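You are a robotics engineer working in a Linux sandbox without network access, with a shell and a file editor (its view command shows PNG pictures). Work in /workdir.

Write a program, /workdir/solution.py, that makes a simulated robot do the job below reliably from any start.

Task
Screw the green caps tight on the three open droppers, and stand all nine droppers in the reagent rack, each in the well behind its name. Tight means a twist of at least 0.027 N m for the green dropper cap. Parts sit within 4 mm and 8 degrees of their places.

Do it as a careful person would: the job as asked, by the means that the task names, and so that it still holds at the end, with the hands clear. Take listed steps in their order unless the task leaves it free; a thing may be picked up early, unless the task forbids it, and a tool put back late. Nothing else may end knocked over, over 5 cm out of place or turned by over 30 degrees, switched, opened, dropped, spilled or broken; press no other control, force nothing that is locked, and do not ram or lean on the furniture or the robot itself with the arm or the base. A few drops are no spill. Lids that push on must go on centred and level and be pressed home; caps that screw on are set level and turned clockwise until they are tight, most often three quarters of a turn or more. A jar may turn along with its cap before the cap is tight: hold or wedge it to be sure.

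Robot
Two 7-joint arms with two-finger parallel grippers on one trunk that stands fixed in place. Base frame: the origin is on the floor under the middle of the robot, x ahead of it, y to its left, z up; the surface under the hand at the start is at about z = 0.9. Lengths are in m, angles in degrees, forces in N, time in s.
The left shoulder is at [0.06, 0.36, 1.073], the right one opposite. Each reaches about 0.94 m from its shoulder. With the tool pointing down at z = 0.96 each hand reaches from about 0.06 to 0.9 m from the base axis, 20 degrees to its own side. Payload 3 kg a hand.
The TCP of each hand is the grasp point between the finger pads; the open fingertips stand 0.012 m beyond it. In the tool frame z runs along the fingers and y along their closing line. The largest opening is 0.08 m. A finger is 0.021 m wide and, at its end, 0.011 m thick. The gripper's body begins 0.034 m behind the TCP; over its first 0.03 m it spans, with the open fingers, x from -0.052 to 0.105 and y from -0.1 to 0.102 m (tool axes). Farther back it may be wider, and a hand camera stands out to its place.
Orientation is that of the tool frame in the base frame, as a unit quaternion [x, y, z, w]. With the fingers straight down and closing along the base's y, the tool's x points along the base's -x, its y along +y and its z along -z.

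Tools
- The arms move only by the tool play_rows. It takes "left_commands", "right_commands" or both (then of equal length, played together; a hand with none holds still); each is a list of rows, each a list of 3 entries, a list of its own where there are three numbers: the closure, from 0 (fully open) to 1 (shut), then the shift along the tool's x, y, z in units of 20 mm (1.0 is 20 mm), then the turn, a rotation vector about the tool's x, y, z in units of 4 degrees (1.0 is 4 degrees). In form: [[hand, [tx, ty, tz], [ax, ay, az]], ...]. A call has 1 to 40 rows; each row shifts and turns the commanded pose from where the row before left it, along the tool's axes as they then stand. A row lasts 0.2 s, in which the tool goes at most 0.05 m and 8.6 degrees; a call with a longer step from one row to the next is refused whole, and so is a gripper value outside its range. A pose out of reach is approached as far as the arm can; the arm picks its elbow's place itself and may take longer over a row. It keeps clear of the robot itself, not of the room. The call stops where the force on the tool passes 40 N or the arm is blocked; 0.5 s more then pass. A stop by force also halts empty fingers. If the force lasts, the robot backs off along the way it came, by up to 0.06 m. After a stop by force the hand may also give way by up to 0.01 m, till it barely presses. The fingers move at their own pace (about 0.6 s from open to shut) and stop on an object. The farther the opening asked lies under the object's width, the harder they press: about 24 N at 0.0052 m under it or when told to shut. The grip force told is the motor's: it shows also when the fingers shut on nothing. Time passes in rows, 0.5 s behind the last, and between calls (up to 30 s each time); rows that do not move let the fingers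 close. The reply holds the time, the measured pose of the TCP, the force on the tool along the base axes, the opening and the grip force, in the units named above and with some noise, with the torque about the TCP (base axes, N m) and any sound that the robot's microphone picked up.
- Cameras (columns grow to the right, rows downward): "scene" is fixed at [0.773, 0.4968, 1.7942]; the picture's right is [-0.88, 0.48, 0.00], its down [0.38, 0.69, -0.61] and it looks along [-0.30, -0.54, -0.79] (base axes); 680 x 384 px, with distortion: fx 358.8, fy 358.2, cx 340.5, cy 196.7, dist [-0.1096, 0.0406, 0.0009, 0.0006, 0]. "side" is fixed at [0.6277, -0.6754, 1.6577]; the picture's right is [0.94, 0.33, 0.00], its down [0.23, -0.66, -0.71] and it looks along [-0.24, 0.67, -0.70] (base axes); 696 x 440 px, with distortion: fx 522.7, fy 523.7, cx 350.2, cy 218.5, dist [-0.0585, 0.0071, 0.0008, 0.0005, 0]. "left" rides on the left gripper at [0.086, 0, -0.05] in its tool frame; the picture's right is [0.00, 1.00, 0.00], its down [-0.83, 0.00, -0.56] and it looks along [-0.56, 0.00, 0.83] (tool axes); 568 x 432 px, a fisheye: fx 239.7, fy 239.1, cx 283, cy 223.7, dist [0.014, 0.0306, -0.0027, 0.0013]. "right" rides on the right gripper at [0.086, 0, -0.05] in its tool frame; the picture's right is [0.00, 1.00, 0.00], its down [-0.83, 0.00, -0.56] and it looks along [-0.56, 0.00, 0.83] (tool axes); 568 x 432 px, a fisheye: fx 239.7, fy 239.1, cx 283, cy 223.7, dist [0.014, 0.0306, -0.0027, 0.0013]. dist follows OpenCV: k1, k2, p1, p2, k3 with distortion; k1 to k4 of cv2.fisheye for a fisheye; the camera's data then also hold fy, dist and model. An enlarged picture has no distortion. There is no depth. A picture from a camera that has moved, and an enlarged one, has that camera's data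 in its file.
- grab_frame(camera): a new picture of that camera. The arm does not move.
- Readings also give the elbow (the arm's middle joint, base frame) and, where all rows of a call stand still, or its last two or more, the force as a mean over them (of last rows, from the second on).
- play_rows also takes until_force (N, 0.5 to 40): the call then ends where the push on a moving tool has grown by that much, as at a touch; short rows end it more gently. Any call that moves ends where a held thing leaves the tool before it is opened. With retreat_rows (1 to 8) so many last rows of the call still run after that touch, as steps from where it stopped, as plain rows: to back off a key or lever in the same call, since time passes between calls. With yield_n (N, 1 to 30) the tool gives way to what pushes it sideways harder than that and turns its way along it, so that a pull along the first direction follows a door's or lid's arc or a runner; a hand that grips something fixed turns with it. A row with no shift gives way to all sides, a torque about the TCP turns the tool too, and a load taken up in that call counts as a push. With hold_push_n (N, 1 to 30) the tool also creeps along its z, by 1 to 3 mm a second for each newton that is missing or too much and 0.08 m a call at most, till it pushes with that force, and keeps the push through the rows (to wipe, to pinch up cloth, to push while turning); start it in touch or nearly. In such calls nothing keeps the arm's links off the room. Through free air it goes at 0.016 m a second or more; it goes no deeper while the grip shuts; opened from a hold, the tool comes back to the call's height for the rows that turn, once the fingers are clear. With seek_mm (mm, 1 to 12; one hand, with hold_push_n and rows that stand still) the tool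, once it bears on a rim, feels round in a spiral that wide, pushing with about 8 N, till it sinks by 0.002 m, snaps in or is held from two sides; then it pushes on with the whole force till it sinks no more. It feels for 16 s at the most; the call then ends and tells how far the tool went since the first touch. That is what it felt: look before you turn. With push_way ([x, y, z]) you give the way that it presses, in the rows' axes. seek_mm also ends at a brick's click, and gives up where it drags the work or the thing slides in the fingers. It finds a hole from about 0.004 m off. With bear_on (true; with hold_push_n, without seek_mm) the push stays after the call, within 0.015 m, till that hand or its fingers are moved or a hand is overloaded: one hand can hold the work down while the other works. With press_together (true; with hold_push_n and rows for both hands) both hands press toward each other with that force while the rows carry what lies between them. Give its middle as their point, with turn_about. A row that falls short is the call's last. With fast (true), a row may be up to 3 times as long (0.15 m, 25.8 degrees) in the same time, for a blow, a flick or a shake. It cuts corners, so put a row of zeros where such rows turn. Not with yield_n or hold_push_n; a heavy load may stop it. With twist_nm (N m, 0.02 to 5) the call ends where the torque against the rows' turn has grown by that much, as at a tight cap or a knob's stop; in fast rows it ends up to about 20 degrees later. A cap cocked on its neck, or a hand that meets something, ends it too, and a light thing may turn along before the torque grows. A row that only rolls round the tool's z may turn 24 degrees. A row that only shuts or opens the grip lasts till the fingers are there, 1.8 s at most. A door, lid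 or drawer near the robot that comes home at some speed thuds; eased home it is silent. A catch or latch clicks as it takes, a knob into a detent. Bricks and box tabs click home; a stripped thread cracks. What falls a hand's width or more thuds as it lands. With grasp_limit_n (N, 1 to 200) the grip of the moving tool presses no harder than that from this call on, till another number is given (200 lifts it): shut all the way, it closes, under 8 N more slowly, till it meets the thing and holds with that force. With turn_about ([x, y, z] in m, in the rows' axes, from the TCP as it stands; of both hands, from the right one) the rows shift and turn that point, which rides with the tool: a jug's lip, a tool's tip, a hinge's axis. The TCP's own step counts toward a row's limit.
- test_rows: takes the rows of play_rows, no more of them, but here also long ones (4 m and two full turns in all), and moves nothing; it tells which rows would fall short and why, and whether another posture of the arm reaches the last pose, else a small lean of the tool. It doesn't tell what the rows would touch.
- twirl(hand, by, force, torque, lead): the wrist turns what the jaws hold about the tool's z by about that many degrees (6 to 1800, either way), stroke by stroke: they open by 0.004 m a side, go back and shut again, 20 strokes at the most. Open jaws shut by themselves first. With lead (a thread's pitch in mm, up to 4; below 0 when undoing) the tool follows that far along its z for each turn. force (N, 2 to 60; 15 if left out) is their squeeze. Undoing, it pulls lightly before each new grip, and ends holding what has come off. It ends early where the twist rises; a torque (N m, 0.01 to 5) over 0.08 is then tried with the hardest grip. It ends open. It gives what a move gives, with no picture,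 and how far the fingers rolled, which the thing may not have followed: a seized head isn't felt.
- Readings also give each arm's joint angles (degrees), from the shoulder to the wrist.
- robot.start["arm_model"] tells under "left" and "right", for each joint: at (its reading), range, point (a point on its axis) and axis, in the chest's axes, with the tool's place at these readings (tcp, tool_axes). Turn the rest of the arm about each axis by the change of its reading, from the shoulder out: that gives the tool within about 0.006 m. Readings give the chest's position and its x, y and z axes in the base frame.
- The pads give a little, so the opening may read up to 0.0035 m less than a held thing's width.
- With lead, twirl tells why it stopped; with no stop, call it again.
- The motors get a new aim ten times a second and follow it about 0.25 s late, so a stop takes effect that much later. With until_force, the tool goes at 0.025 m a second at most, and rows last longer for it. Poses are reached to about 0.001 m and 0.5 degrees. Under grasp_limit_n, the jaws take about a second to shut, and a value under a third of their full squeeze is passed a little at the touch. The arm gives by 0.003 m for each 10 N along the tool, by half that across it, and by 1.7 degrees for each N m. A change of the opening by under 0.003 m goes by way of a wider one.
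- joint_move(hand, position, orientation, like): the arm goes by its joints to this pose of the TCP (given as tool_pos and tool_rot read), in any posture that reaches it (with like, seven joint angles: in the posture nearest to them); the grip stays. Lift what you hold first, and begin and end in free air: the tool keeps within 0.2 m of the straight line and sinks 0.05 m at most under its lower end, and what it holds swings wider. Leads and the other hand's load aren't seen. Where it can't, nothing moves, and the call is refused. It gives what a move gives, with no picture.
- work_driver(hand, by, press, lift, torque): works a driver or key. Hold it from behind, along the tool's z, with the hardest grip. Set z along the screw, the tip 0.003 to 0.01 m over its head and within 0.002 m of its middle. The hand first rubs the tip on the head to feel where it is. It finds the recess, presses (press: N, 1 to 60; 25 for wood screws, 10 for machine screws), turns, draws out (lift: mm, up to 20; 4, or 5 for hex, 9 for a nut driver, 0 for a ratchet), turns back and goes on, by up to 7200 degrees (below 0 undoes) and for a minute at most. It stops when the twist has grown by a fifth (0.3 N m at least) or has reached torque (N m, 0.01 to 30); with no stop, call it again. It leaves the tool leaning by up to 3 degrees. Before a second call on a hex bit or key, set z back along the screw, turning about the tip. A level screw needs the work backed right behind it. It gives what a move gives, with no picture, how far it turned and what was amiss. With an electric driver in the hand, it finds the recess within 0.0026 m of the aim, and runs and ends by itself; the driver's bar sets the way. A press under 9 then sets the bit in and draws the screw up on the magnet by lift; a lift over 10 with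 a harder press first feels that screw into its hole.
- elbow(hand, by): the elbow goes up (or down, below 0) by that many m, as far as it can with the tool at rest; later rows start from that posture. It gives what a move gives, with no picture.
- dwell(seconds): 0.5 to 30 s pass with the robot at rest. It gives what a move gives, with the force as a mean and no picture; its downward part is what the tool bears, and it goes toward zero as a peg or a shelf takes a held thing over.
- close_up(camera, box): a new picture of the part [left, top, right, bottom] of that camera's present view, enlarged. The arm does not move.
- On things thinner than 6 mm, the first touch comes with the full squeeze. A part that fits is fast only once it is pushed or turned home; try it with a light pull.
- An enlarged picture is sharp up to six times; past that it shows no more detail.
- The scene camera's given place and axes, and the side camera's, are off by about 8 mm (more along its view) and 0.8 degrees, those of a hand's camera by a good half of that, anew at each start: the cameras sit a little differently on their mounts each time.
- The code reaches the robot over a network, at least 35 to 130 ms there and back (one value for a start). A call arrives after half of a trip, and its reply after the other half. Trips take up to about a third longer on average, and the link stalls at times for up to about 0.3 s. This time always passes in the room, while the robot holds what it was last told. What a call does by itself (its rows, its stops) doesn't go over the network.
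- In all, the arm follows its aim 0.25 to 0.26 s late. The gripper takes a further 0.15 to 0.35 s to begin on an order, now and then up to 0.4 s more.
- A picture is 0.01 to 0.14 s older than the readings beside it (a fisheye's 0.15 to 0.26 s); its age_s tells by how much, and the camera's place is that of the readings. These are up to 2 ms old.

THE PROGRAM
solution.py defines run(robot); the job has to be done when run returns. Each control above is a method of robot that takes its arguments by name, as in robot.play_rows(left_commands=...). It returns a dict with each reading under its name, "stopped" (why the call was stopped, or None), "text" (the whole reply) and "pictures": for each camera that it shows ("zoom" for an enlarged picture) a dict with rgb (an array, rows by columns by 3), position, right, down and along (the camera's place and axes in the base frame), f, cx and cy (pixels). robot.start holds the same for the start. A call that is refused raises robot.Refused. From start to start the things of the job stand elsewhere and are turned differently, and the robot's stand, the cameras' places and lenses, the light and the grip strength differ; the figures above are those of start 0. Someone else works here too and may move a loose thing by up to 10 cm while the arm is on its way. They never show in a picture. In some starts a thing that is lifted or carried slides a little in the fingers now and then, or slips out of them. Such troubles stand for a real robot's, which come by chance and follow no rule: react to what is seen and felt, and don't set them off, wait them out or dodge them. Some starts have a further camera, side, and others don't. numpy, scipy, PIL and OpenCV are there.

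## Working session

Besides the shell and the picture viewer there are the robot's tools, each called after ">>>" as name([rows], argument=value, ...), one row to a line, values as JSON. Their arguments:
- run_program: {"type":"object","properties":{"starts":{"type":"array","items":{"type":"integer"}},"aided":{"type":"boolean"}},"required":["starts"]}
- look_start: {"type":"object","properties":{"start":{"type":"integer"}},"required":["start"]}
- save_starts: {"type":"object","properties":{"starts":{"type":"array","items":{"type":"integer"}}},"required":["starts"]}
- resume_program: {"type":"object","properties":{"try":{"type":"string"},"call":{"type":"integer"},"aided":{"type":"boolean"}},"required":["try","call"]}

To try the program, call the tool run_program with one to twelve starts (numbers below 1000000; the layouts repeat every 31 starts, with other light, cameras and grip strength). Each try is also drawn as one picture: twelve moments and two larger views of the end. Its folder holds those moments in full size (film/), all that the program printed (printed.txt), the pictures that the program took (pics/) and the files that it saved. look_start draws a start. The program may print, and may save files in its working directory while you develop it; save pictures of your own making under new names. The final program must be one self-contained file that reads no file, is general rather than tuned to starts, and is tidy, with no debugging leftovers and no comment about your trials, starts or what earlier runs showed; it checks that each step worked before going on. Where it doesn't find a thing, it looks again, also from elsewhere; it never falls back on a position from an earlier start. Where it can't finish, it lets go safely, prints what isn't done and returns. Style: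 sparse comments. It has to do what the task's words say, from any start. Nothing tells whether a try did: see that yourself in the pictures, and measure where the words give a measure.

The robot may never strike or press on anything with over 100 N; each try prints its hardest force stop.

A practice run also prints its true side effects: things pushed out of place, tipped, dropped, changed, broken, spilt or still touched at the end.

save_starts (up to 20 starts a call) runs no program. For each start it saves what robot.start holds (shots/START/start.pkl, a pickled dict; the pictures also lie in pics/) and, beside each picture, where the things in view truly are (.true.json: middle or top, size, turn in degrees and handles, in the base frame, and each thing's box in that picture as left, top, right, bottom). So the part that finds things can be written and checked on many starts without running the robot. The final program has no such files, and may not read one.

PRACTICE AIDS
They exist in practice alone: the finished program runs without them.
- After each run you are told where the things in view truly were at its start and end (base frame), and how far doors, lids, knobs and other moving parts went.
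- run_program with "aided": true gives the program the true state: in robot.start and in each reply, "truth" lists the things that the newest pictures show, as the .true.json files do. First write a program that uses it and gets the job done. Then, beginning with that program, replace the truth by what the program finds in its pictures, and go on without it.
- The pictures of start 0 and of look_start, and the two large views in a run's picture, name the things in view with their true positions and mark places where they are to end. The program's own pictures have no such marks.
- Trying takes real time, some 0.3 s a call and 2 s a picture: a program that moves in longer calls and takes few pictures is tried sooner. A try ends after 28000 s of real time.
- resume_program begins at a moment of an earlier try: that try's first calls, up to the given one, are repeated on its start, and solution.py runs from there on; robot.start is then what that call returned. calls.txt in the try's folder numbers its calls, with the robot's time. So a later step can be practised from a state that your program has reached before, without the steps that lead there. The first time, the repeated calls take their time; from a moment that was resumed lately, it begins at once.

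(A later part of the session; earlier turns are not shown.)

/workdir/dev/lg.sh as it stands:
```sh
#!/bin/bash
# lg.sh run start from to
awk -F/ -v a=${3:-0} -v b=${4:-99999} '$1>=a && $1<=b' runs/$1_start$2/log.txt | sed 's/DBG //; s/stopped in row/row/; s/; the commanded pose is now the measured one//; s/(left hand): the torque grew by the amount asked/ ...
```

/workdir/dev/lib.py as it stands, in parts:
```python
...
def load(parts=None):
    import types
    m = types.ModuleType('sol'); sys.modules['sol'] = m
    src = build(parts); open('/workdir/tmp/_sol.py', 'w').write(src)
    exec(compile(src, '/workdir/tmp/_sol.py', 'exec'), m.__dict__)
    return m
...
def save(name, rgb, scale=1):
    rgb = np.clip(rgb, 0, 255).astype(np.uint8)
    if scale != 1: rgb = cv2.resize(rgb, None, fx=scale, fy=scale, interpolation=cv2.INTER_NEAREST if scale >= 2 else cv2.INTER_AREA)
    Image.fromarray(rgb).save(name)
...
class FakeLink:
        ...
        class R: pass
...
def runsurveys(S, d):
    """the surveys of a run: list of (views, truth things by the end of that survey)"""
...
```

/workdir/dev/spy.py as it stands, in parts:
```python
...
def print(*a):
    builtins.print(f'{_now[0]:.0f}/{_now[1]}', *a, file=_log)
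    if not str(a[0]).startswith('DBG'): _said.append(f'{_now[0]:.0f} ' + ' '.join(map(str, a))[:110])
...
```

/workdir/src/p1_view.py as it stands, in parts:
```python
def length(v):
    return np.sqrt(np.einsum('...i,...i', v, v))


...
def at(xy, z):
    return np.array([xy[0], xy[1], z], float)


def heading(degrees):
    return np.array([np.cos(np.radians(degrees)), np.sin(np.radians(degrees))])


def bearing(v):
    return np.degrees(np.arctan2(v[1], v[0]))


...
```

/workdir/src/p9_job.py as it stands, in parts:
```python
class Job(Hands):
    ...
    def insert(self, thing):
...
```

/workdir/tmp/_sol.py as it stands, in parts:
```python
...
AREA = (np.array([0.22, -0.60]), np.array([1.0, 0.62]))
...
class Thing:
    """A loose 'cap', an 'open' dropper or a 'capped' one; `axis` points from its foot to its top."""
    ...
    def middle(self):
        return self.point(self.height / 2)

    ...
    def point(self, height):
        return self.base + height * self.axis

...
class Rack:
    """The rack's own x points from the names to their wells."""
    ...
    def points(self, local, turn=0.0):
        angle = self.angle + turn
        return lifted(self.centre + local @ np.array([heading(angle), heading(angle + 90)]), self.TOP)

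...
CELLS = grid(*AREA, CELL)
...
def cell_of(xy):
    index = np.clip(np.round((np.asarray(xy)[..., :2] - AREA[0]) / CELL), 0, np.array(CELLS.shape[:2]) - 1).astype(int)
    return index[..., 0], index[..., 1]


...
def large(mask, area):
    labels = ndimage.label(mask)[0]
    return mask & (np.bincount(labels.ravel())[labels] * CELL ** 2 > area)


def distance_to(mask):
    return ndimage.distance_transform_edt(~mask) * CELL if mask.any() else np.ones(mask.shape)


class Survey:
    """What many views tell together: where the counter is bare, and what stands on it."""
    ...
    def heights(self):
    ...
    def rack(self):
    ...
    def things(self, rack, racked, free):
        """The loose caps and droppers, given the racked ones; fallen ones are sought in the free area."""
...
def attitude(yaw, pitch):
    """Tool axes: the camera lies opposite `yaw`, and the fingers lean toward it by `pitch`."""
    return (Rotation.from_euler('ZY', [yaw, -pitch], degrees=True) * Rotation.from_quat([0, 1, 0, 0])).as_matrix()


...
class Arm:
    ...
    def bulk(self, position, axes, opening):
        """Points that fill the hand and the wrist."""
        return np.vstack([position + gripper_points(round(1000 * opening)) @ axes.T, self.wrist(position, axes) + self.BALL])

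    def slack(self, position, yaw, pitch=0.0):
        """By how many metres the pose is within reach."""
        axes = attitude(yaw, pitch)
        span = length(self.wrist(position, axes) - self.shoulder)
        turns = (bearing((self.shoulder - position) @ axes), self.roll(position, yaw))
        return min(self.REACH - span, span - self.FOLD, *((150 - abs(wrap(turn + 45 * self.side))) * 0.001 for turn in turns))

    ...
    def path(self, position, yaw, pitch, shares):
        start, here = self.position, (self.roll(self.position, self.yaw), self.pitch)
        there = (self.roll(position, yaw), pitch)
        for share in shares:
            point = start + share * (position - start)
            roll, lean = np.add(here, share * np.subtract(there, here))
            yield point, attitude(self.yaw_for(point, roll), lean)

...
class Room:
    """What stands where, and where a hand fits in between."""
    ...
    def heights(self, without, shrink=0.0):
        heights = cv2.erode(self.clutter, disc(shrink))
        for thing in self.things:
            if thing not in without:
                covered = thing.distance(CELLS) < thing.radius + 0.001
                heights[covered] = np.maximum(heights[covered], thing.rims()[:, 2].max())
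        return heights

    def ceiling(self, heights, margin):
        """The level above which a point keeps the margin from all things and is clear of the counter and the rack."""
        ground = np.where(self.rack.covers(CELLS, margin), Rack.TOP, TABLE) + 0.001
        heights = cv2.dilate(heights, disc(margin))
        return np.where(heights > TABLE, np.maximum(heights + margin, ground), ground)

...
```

View /workdir/runs/025_start54/film.png

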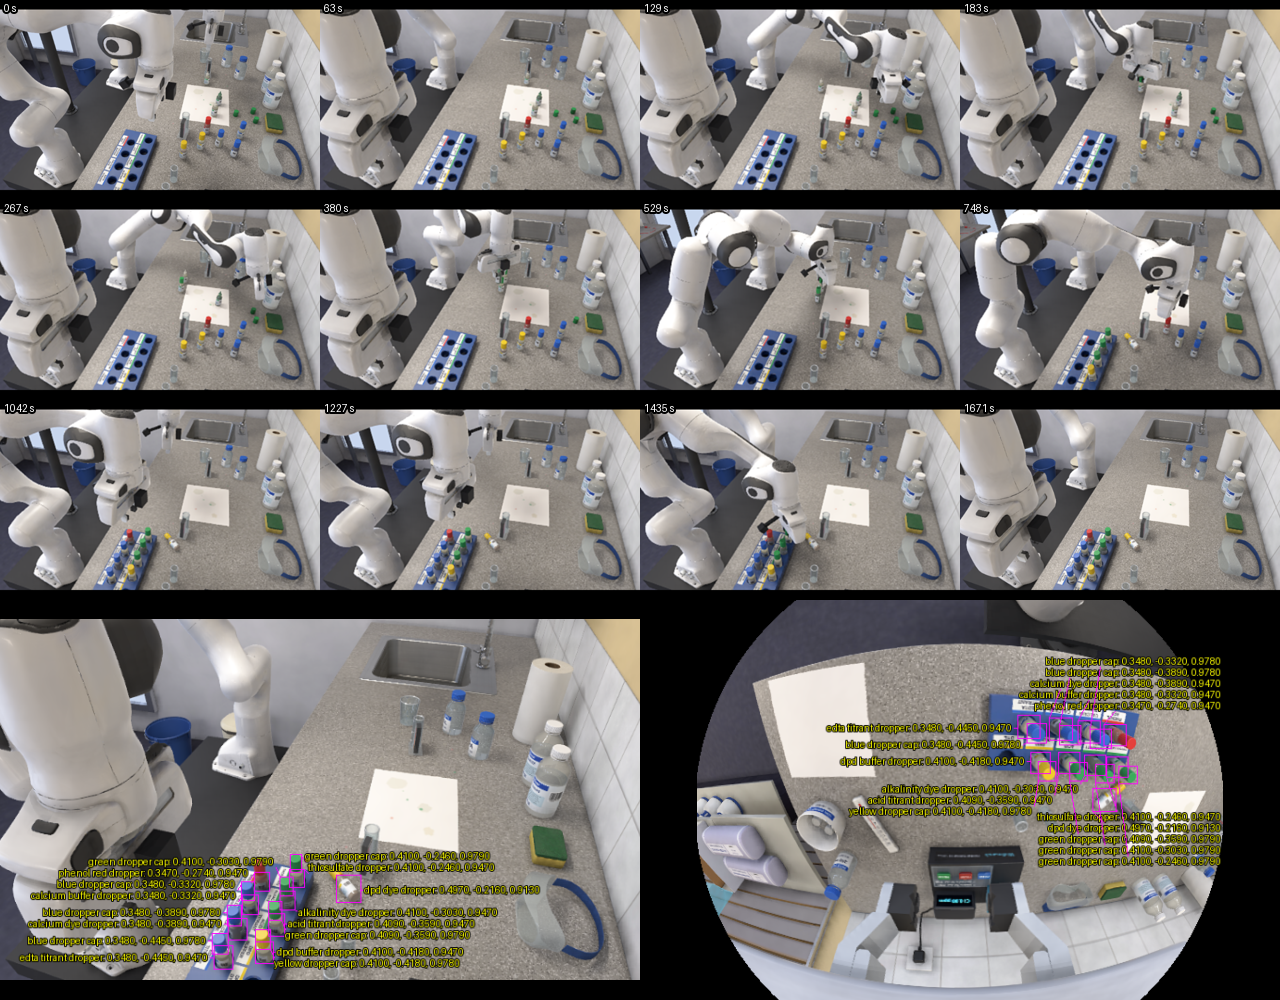

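```bash
cd /workdir; cat dev/t51.py; python3 - <<'E'
import json
T=json.load(open('runs/025_start54/truth.json'))
seen={}
for c,t,th in T:
    for q in th:
        if 'dropper' not in q['name']: seen[(q['name'],tuple(round(v,2) for v in q['centre'][:2]))]=q
for k,q in seen.items(): print({a:b for a,b in q.items() if a not in('box',)})
E
```

```text
import sys; sys.path.insert(0,'/workdir/dev')
from lib import *
S=load(); L=FakeLink(S)
V,T=runsurveys(S,'/workdir/runs/019_start26')[2]
sv=S.Survey(V); rack=sv.rack(); things=sv.things(rack,[],np.zeros(S.CELLS.shape[:2],bool)); room=S.Room(sv,rack,things,0)
plan=np.clip(np.exp(sv.plan)*110,0,255).astype(np.uint8)
pickle.dump({'26':(room,T,plan)},open('tmp/roomsC.pkl','wb'))
cap=[t for t in things if t.kind=='cap'][0]
h=room.heights(room.things); ce=room.ceiling(h,0.002); sky=room.sky(room.things)
for arm in L.arms:
  for pitch in (-50,-40,-30,-20,-10,0,10,18,25,30):
    res=[]
    for yaw in np.arange(-180,180,7.5):
        p=cap.point(0.023); sl=arm.slack(p,yaw,pitch)
        if sl>-0.005:
            pts=arm.bulk(p,S.attitude(yaw,pitch),0.033); d=ce[S.cell_of(pts)]-pts[:,2]; k=np.argmax(d); up=max(S.shortfall(sky,pts),0.04)
            res.append((round(d[k]*1000),float(yaw),round(sl*1000),round(up*1000),round(1000*arm.slack(p+up*S.UP,yaw,pitch)),pts[k].round(3).tolist()))
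    if res: print(' ',arm.hand[0],pitch,len(res),*sorted(res)[:1])
i,j=S.cell_of(cap.base)
sl=(slice(i-100,i+70),slice(j-100,j+100))
hm=cv2.applyColorMap(np.clip((room.heights([])-0.9)*2000,0,255).astype(np.uint8),cv2.COLORMAP_JET)[...,::-1]
pl=plan.copy(); m=(room.clutter>0.9); pl[m&~S.ndimage.binary_erosion(m)]=(255,0,0)
save('tmp/a.png',np.hstack([pl[sl][::-1,::-1],hm[sl][::-1,::-1]]),2)
print([q for q in T if 'sponge' in q['name']][:1])
{'name': 'photometer vial', 'centre': [0.54, -0.37, 0.936], 'size': [0.025, 0.025, 0.072], 'yaw': -90.0, 'tilt': 0, 'foot_top_z': [0.9, 0.972]}
{'name': 'reagent rack', 'centre': [0.368, -0.36, 0.915], 'size': [0.292, 0.132, 0.03], 'yaw': -90.0, 'tilt': 0, 'foot_top_z': [0.9, 0.93]}
{'name': 'photometer vial', 'centre': [0.53, -0.44, 0.936], 'size': [0.025, 0.025, 0.072], 'yaw': -90.0, 'tilt': 0, 'foot_top_z': [0.9, 0.972]}
{'name': 'chlorine comparator', 'centre': [0.529, -0.146, 0.947], 'size': [0.068, 0.038, 0.094], 'yaw': -96.0, 'tilt': 0, 'foot_top_z': [0.9, 0.994]}
{'name': 'pH comparator', 'centre': [0.572, 0.344, 0.947], 'size': [0.068, 0.038, 0.094], 'yaw': -82.0, 'tilt': 0, 'foot_top_z': [0.9, 0.994]}
{'name': 'sample cup', 'centre': [0.53, 0.5, 0.939], 'size': [0.062, 0.062, 0.078], 'yaw': -90.0, 'tilt': 0, 'foot_top_z': [0.9, 0.978]}
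{'name': 'pool sample bottle cap', 'centre': [0.67, 0.48, 1.023], 'size': [0.039, 0.039, 0.016], 'yaw': -84.0, 'tilt': 0, 'foot_top_z': [1.015, 1.031]}
{'name': 'spa sample bottle cap', 'centre': [0.75, 0.36, 1.023], 'size': [0.039, 0.039, 0.016], 'yaw': -84.0, 'tilt': 0, 'foot_top_z': [1.015, 1.031]}
{'name': 'photometer lid', 'centre': [0.751, -0.46, 0.991], 'handles': [[0.712, -0.46, 1.002]], 'moves': 'turns', 'axis': [0.0, 1.0, 0.0], 'pivot': [0.79, -0.46, 0.965], 'now': 0.0, 'shut_open': [0.0, 88.0]}
{'name': 'zero button', 'centre': [0.68, -0.502, 0.966], 'handles': [[0.68, -0.502, 0.969]], 'moves': 'slides', 'axis': [0.0, 0.0, -1.0], 'now': -0.0, 'shut_open': [0.0, 0.003]}
{'name': 'chlorine standard bottle cap', 'centre': [0.9, 0.15, 1.068], 'size': [0.039, 0.039, 0.016], 'yaw': -82.0, 'tilt': 0, 'foot_top_z': [1.06, 1.076]}
{'name': 'distilled water bottle cap', 'centre': [0.9, 0.27, 1.068], 'size': [0.039, 0.039, 0.016], 'yaw': -82.0, 'tilt': 0, 'foot_top_z': [1.06, 1.076]}
{'name': 'spa sample bottle', 'centre': [0.75, 0.36, 0.964], 'size': [0.058, 0.058, 0.128], 'yaw': -84.0, 'tilt': 0, 'foot_top_z': [0.9, 1.028]}
{'name': 'paper towel', 'centre': [0.595, 0.08, 0.9], 'corners': [[0.712, -0.054, 0.9], [0.698, 0.226, 0.9], [0.478, 0.214, 0.9], [0.492, -0.066, 0.9]], 'top_z': 0.9}
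{'name': 'sponge', 'centre': [0.9, 0.0, 0.916], 'corners': [[0.93, -0.045, 0.903], [0.93, 0.045, 0.903], [0.87, 0.045, 0.903], [0.87, -0.045, 0.929]], 'top_z': 0.932}
{'name': 'chlorine standard bottle', 'centre': [0.9, 0.15, 0.986], 'size': [0.072, 0.072, 0.173], 'yaw': -82.0, 'tilt': 0, 'foot_top_z': [0.9, 1.073]}
{'name': 'safety goggles', 'centre': [0.9, -0.2, 0.937], 'size': [0.164, 0.159, 0.076], 'yaw': -90.0, 'tilt': 1, 'foot_top_z': [0.899, 0.976]}
{'name': 'pool sample bottle', 'centre': [0.67, 0.48, 0.964], 'size': [0.058, 0.058, 0.128], 'yaw': -84.0, 'tilt': 0, 'foot_top_z': [0.9, 1.028]}
{'name': 'power button', 'centre': [0.68, -0.545, 0.966], 'handles': [[0.68, -0.545, 0.969]], 'moves': 'slides', 'axis': [0.0, 0.0, -1.0], 'now': -0.0, 'shut_open': [0.0, 0.003]}
```

```bash
cd /workdir; cat > dev/cache4.py <<'E'
import sys; sys.path.insert(0,'/workdir/dev')
from lib import *
S=load(); S.print=lambda *a:None
out={}
for st in (31,33,35,37,39,41,43,45,48,50,52,54):
    V,T=runsurveys(S,f'/workdir/runs/025_start{st}')[0]
    sv=S.Survey(V); rack=sv.rack(); things=sv.things(rack,[],np.zeros(S.CELLS.shape[:2],bool)); room=S.Room(sv,rack,things,0)
    plan=np.clip(np.exp(sv.plan)*110,0,255).astype(np.uint8)
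    allT={}
    for c,t,th in json.load(open(f'/workdir/runs/025_start{st}/truth.json')):
        for q in th:
            if 'dropper' not in q['name']: allT[(q['name'],round(q['centre'][1],2))]=q
    out[st]=(room,[q for q in T if 'dropper' in q['name']]+list(allT.values()),plan)
    print(st,len(things),flush=True)
pickle.dump(out,open('/workdir/tmp/roomsD.pkl','wb'))
E
time python3 dev/cache4.py
cat > dev/t52.py <<'E'
import sys; sys.path.insert(0,'/workdir/dev')
from lib import *
S=load(); R=pickle.load(open('tmp/roomsD.pkl','rb'))
ims=[]
for st in (54,31,45,48):
    room,T,plan=R[st]
    hm=cv2.applyColorMap(np.clip((room.heights([])-0.9)*2000,0,255).astype(np.uint8),cv2.COLORMAP_JET)[...,::-1]
    im=np.where((room.heights([])>0.9)[...,None],0.5*hm+0.5*plan,plan).astype(np.uint8)
    im=cv2.resize(im,None,fx=2,fy=2,interpolation=cv2.INTER_NEAREST)
    for q in T:
        if 'size' in q and 'dropper' not in q['name']:
            c=(np.array(q['centre'][:2])-S.AREA[0])/0.001
            if abs(q['size'][0]-q['size'][1])<0.003: cv2.circle(im,(int(c[1]),int(c[0])),int(q['size'][0]*500),(255,255,255),1)
            else:
                h=S.heading(q['yaw']); n=S.heading(q['yaw']+90)
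                P=np.array([c+a*h*q['size'][0]*500+b*n*q['size'][1]*500 for a,b in((1,1),(1,-1),(-1,-1),(-1,1))])
                cv2.polylines(im,[P[:,::-1].round().astype(np.int32)],True,(255,255,255),1)
    y0=int((room.rack.centre[1]+0.6)*1000)
    ims.append(im[50:720,max(y0-230,0):max(y0-230,0)+640][::-1,::-1])
save('tmp/a.png',np.vstack([np.hstack(ims[:2]),np.hstack(ims[2:])]))
E
python3 dev/t52.py
```

```text
31 12
33 12
35 12
37 12
39 12
41 12
43 12
45 12
48 12
50 12
52 12
Still running in the background as job /tmp/bash_jobs.1000/871b738ef5ad (pid 1767).
```

View /workdir/tmp/a.png

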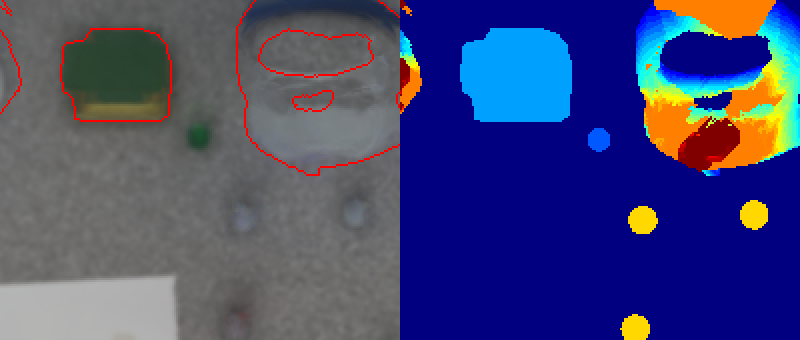

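View /workdir/tmp/a.png

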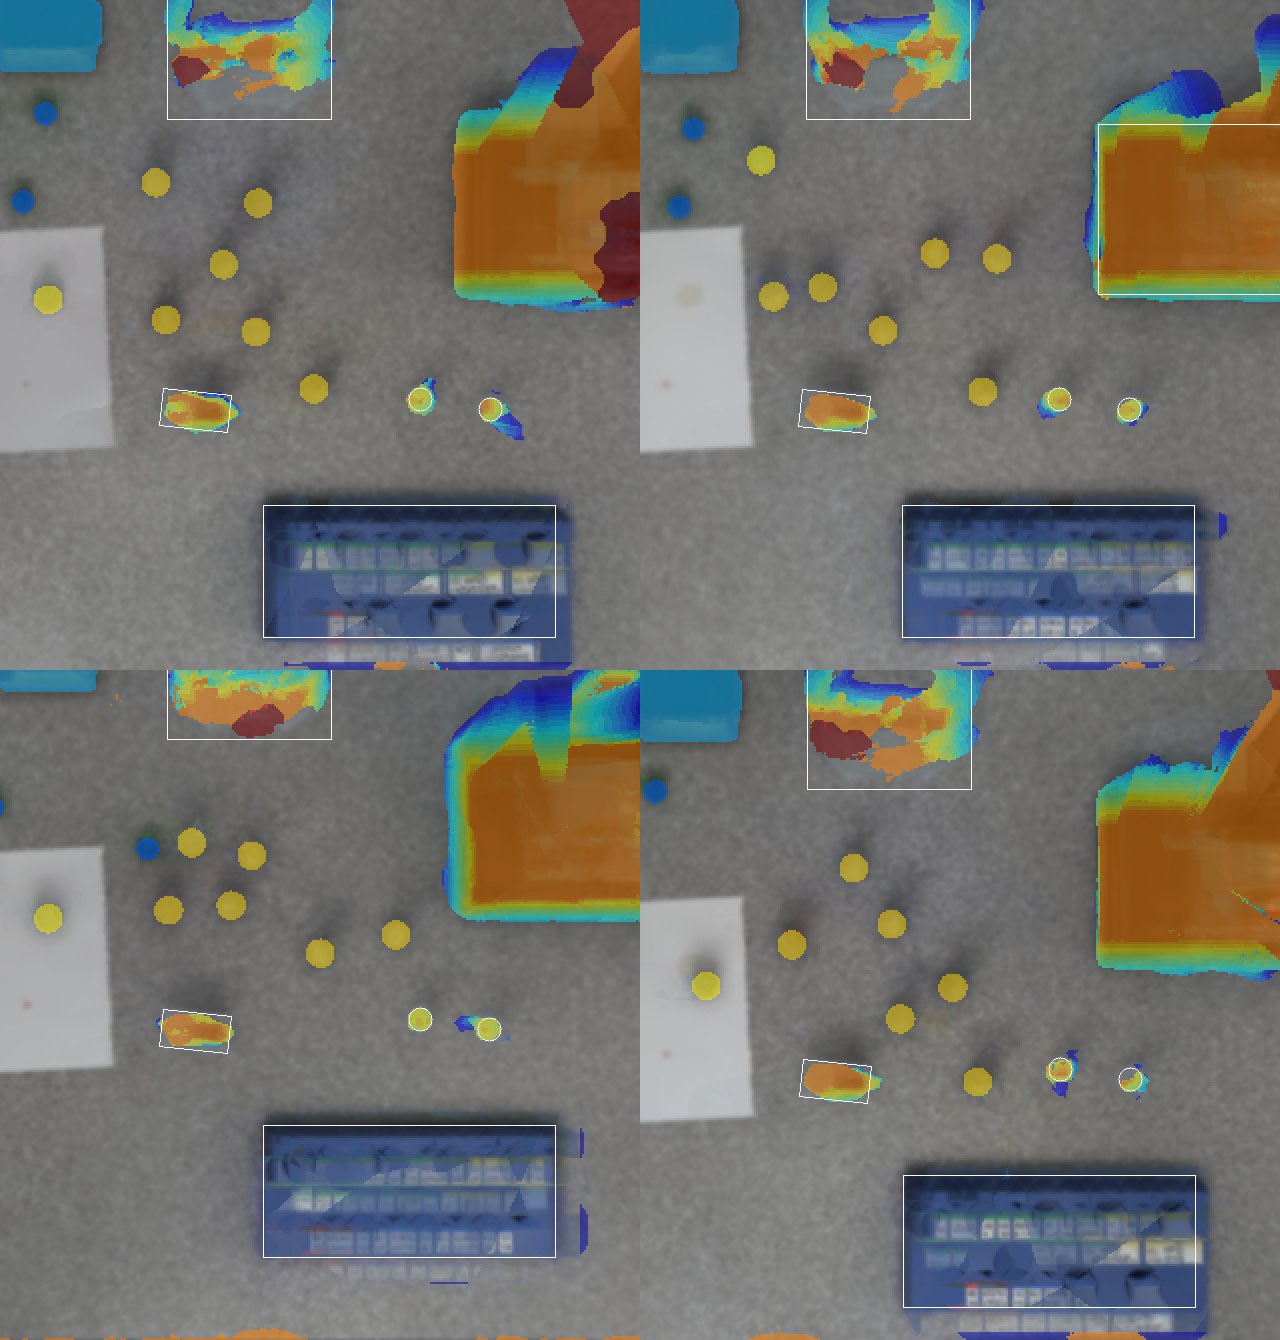

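```bash
cat /tmp/bash_jobs.1000/871b738ef5ad/stderr; free -m; ps aux --sort=-%cpu | head -4 | cut -c1-150
```

```text
real	9m51.339s
user	3m12.036s
sys	5m20.512s
               total        used        free      shared  buff/cache   available
Mem:            3991         389        3323          13         509        3601
Swap:              0           0           0
USER       PID %CPU %MEM    VSZ   RSS TTY      STAT START   TIME COMMAND
root         1  0.9  0.3  69060 14572 ?        S<Ll 16:18   0:52 /process_api --firecracker-init --addr 0.0.0.0:2024 --max-ws-buffer-size 32768 --bloc
root        41  0.9  0.0      0     0 ?        SN   16:18   0:48 [khugepaged]
```

```bash
cd /workdir; export MALLOC_TRIM_THRESHOLD_=2000000000 MALLOC_MMAP_THRESHOLD_=2000000000
cat > dev/samp.py <<'E'
from lib import *
def trueheights(S,T):
    H=np.zeros(S.CELLS.shape[:2],bool)
    for q in T:
        if 'dropper' in q['name'] or 'towel' in q['name'] or ' cap' in q['name']: continue
        if 'size' in q:
            l=(S.CELLS-q['centre'][:2])@np.array([S.heading(q['yaw']),S.heading(q['yaw']+90)]).T
            H|=(S.length(l)<q['size'][0]/2) if abs(q['size'][0]-q['size'][1])<0.003 else (abs(l)<np.array(q['size'][:2])/2).all(-1)
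    return H
def samples(S,room,T,rng,n,kind='capped'):
    solid=trueheights(S,T)|S.large(room.clutter>0.925,0.004)
    D=S.distance_to(solid)
    src=[t for t in room.things if t.kind!='cap'] if kind=='capped' else [t for t in room.things if t.kind==kind]
    out=[]
    while len(out)<n:
        a=src[rng.integers(len(src))].base[:2]
        b=room.rack.points(S.Rack.WELLS[rng.integers(9)])[:2] if kind=='capped' else S.WORKPLACE
        p=a+(b-a)*np.clip(rng.uniform(-0.6,1.1),0,1)+rng.normal(0,0.04,2)
        ax=S.at(S.heading(rng.uniform(0,360)),0); t=S.Thing(kind,'green',None,ax)
        def put(p): t.base=S.at(p,S.TABLE+t.radius)-t.height/2*ax
        def ok():
            pts=t.base+np.outer(np.linspace(t.radius*0.5,t.height-t.radius*0.5,8),ax)
            return D[S.cell_of(pts)].min()>=t.radius and pts[:,0].min()>room.edge+0.02 and pts[:,0].max()<0.9
        put(p)
        if not ok(): continue
        if rng.random()<0.5:
            nrm=np.cross(ax,S.UP)[:2]*rng.choice([-1,1])
            for k in range(rng.integers(20,150)):
                put(p+0.001*nrm)
                if not ok(): put(p); break
                p=p+0.001*nrm
        out.append(t)
    return out
E
cat > dev/t53.py <<'E'
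import sys; sys.path.insert(0,'/workdir/dev')
from lib import *; from samp import *
from scipy.spatial.transform import Rotation as Ro
S=load(); L=FakeLink(S); R=pickle.load(open('tmp/roomsD.pkl','rb'))
rng=np.random.default_rng(0); res=[]
for st in (54,31,45,48):
    room,T,plan=R[st]; ce=room.ceiling(room.heights(room.things),0.002)
    def free(p,yaw,pitch,op,roll=0):
        ax=S.attitude(yaw,pitch)
        for arm in L.arms:
            if arm.slack(p,yaw,pitch)>0.004 and arm.slack(p+0.06*S.UP,yaw,pitch)>0:
                pts=arm.bulk(p,ax,op)
                if (ce[S.cell_of(pts)]<pts[:,2]).all(): return True
        return False
    for t in samples(S,room,T,rng,60):
        b=S.bearing(t.axis); P=range(-50,31,10)
        g=lambda h:S.at(t.point(h),0.9185)
        f=lambda hs,offs:any(free(g(h),b+o+k,p,(0.027+0.021*abs(np.sin(np.radians(o))))/np.cos(np.radians(o))+0.01) for h in hs for o in offs for k in(0,180) for p in P)
        r0=any(free(t.grip,b+k,p,t.opening) for k in(0,180) for p in P)
        H=(0.069,0.045,0.03,0.012)
        r1=r0 or f(H,[0]); r2=r1 or f(H,[-20,20]); r3=r2 or f(H,[-40,40])
        r4=r3 or any(free(S.at(t.point(h),0.9385),y,p,0) for h in(0.012,0.03) for y in range(0,360,15) for p in(0,-15,15,-30,30))
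        res.append((r0,r1,r2,r3,r4))
        if not r3: print(st,(t.middle[:2]-room.rack.centre+[0.368,-0.26]).round(3),round(b%180),r4)
print(np.mean(res,0))
E
time python3 dev/t53.py
```

```text
45 [ 0.611 -0.351] 112 True
48 [ 0.457 -0.227] 108 True
[0.74583333 0.8875     0.96666667 0.99166667 1.        ]
real	0m6.859s
user	0m4.054s
sys	0m3.005s
```

```bash
cd /workdir; bash dev/lg.sh 025 43 235 350; echo; bash dev/lg.sh 025 31 735 775; grep register runs/025_start*/log.txt | awk '{print $4}' | sort -n | head -12 | xargs; echo; bash dev/lg.sh 025 52 290 445 | grep -v stray
```

```text
235/108   width 0.0254 [-0.5  1.  -0.4]
244/113 held g.open (0.385, 0.181) slide -0.9 0.45 0.0254
244/113   tilt 0.2 0.45
248/115 set down True [0.3852 0.1805 0.9008] [-0. -0.  1.] 0 0
250/116 grasp g.cap at (0.779, 0.095) left -165.0 0.0 0.0 0.012 [0. 0. 1.] [ 7. 24.]
262/122 inspect g.cap at (0.779, 0.095) [-0.2 -0.1  0. ] 0.57 1.0
266/124 Looking again: the left hand was stopped on its way down.
266/125 survey begins 1
314/158 survey [] ['g.capped (0.462, 0.137) 0.60 T', 'yellow capped (0.633, 0.016) 0.56', 'yellow capped (0.657, -0.171) 0.56', 'blue capped (0.742, 0.014) 0.59', 'blue c
314/158 grasp g.cap at (0.789, 0.324) left -7.5 0.0 0.0 0.012 [0. 0. 1.] [ -7. -18.]
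349/162 inspect g.cap at (0.789, 0.324) [-0.2  0.1  0. ] 0.47 1.0

737/383 insert True [ 1.  -0.2  6.8] [0.8, 0.5, -0.2]
738/384 grasp edta titrant capped (0.680, -0.209) right 67.5 0.0 0.0 0.012 [0. 0. 1.] [8. 6.]
748/390 inspect edta titrant capped (0.680, -0.209) [-0.2  0.4  0. ] 0.61 1.0
754/394   width 0.0204 [-0.4 -0.   0.2]
763/399 held edta titrant capped (0.347, -0.345) slide 0.1 0.7 0.0204
763/399   tilt 0.1 0.7
763/400 register 0.39 [-0.3 -0.1  0. ] -247
763/400 Looking again: the rack is not where it was.
774/405 held edta titrant capped (0.461, 0.140) slide -0.3 0.54 0.0204
774/405   tilt 0.0 0.54
0.39 0.42 0.44 0.45 0.46 0.47 0.49 0.49 0.5 0.51 0.51 0.51

325/155 inspect g.open (0.638, 0.147) [-0.3  0.7  0. ] 0.51 0.0
332/159   width 0.0252 [ 0.5  0.2 -0.4]
341/164 held g.open (0.374, 0.139) slide -0.7 0.34 0.0252
341/164   tilt 0.0 0.34
348/168 set down True [0.3759 0.1414 0.9006] [-0. -0.  1.] 135 0
349/169 grasp g.cap at (0.790, 0.195) left -105.0 0.0 0.0 0.012 [0. 0. 1.] [ -7. -18.]
362/175 inspect g.cap at (0.790, 0.195) [-0.5 -0.2  0. ] 0.49 1.0
377/183   width 0.0 [ 0.1 -0.1 -0.4]
377/183 Looking again: the fingers did not get hold of the g.cap at (0.790, 0.195).
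378/184 survey begins 2
418/216 survey [] ['g.capped (0.464, 0.139) 0.60 T', 'yellow capped (0.603, -0.219) 0.56', 'yellow capped (0.658, -0.017) 0.54', 'blue capped (0.757, -0.146) 0.60', 'blue
418/216 grasp g.cap at (0.787, 0.238) left -15.0 0.0 0.0 0.012 [0. 0. 1.] [ -8. -18.]
```

```bash
cd /workdir; cat dev/tr.py; python3 dev/tr.py 025 43 240 320 'green dropper cap' | tail -12; python3 dev/tr.py 025 52 345 420 'green dropper cap' | tail -12;  sed -n '120,128p' runs/025_start43/calls.txt; sed -n '174,186p' runs/025_start52/calls.txt; grep -h "settle" runs/025_start*/log.txt | wc -l
```

```text
import json,sys
run,st,a,b=sys.argv[1:5]; pat=sys.argv[5] if len(sys.argv)>5 else 'dropper'
T=json.load(open(f'/workdir/runs/{run}_start{st}/truth.json')); last={}
import re
for call,t,things in T:
    names={}
    for q in things:
        if re.search(pat,q['name']):
            key=(q['name'],tuple(round(v*400) for v in q['centre']),round(q.get('tilt',0)/4))
            if key not in last and int(a)<=t<=int(b): print(call,t,q['name'].replace(' dropper',''),q['centre'],q.get('yaw'),q.get('tilt'))
            last[key]=1
179 371.4 green cap [0.791, 0.121, 0.913] -107.0 0
120 260.3 s play_rows
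121 262.0 s play_rows
122 262.1 s close_up
123 264.4 s play_rows
124 265.6 s play_rows
125 266.4 s play_rows
126 268.4 s play_rows
127 271.0 s play_rows
128 274.9 s play_rows
174 362.5 s play_rows
175 362.6 s close_up
176 363.8 s play_rows
177 364.9 s play_rows
178 366.1 s play_rows
179 371.4 s play_rows
180 372.6 s play_rows
181 374.6 s play_rows
182 375.7 s play_rows
183 376.9 s play_rows
184 378.0 s play_rows
185 380.6 s play_rows
186 384.1 s play_rows
46
```

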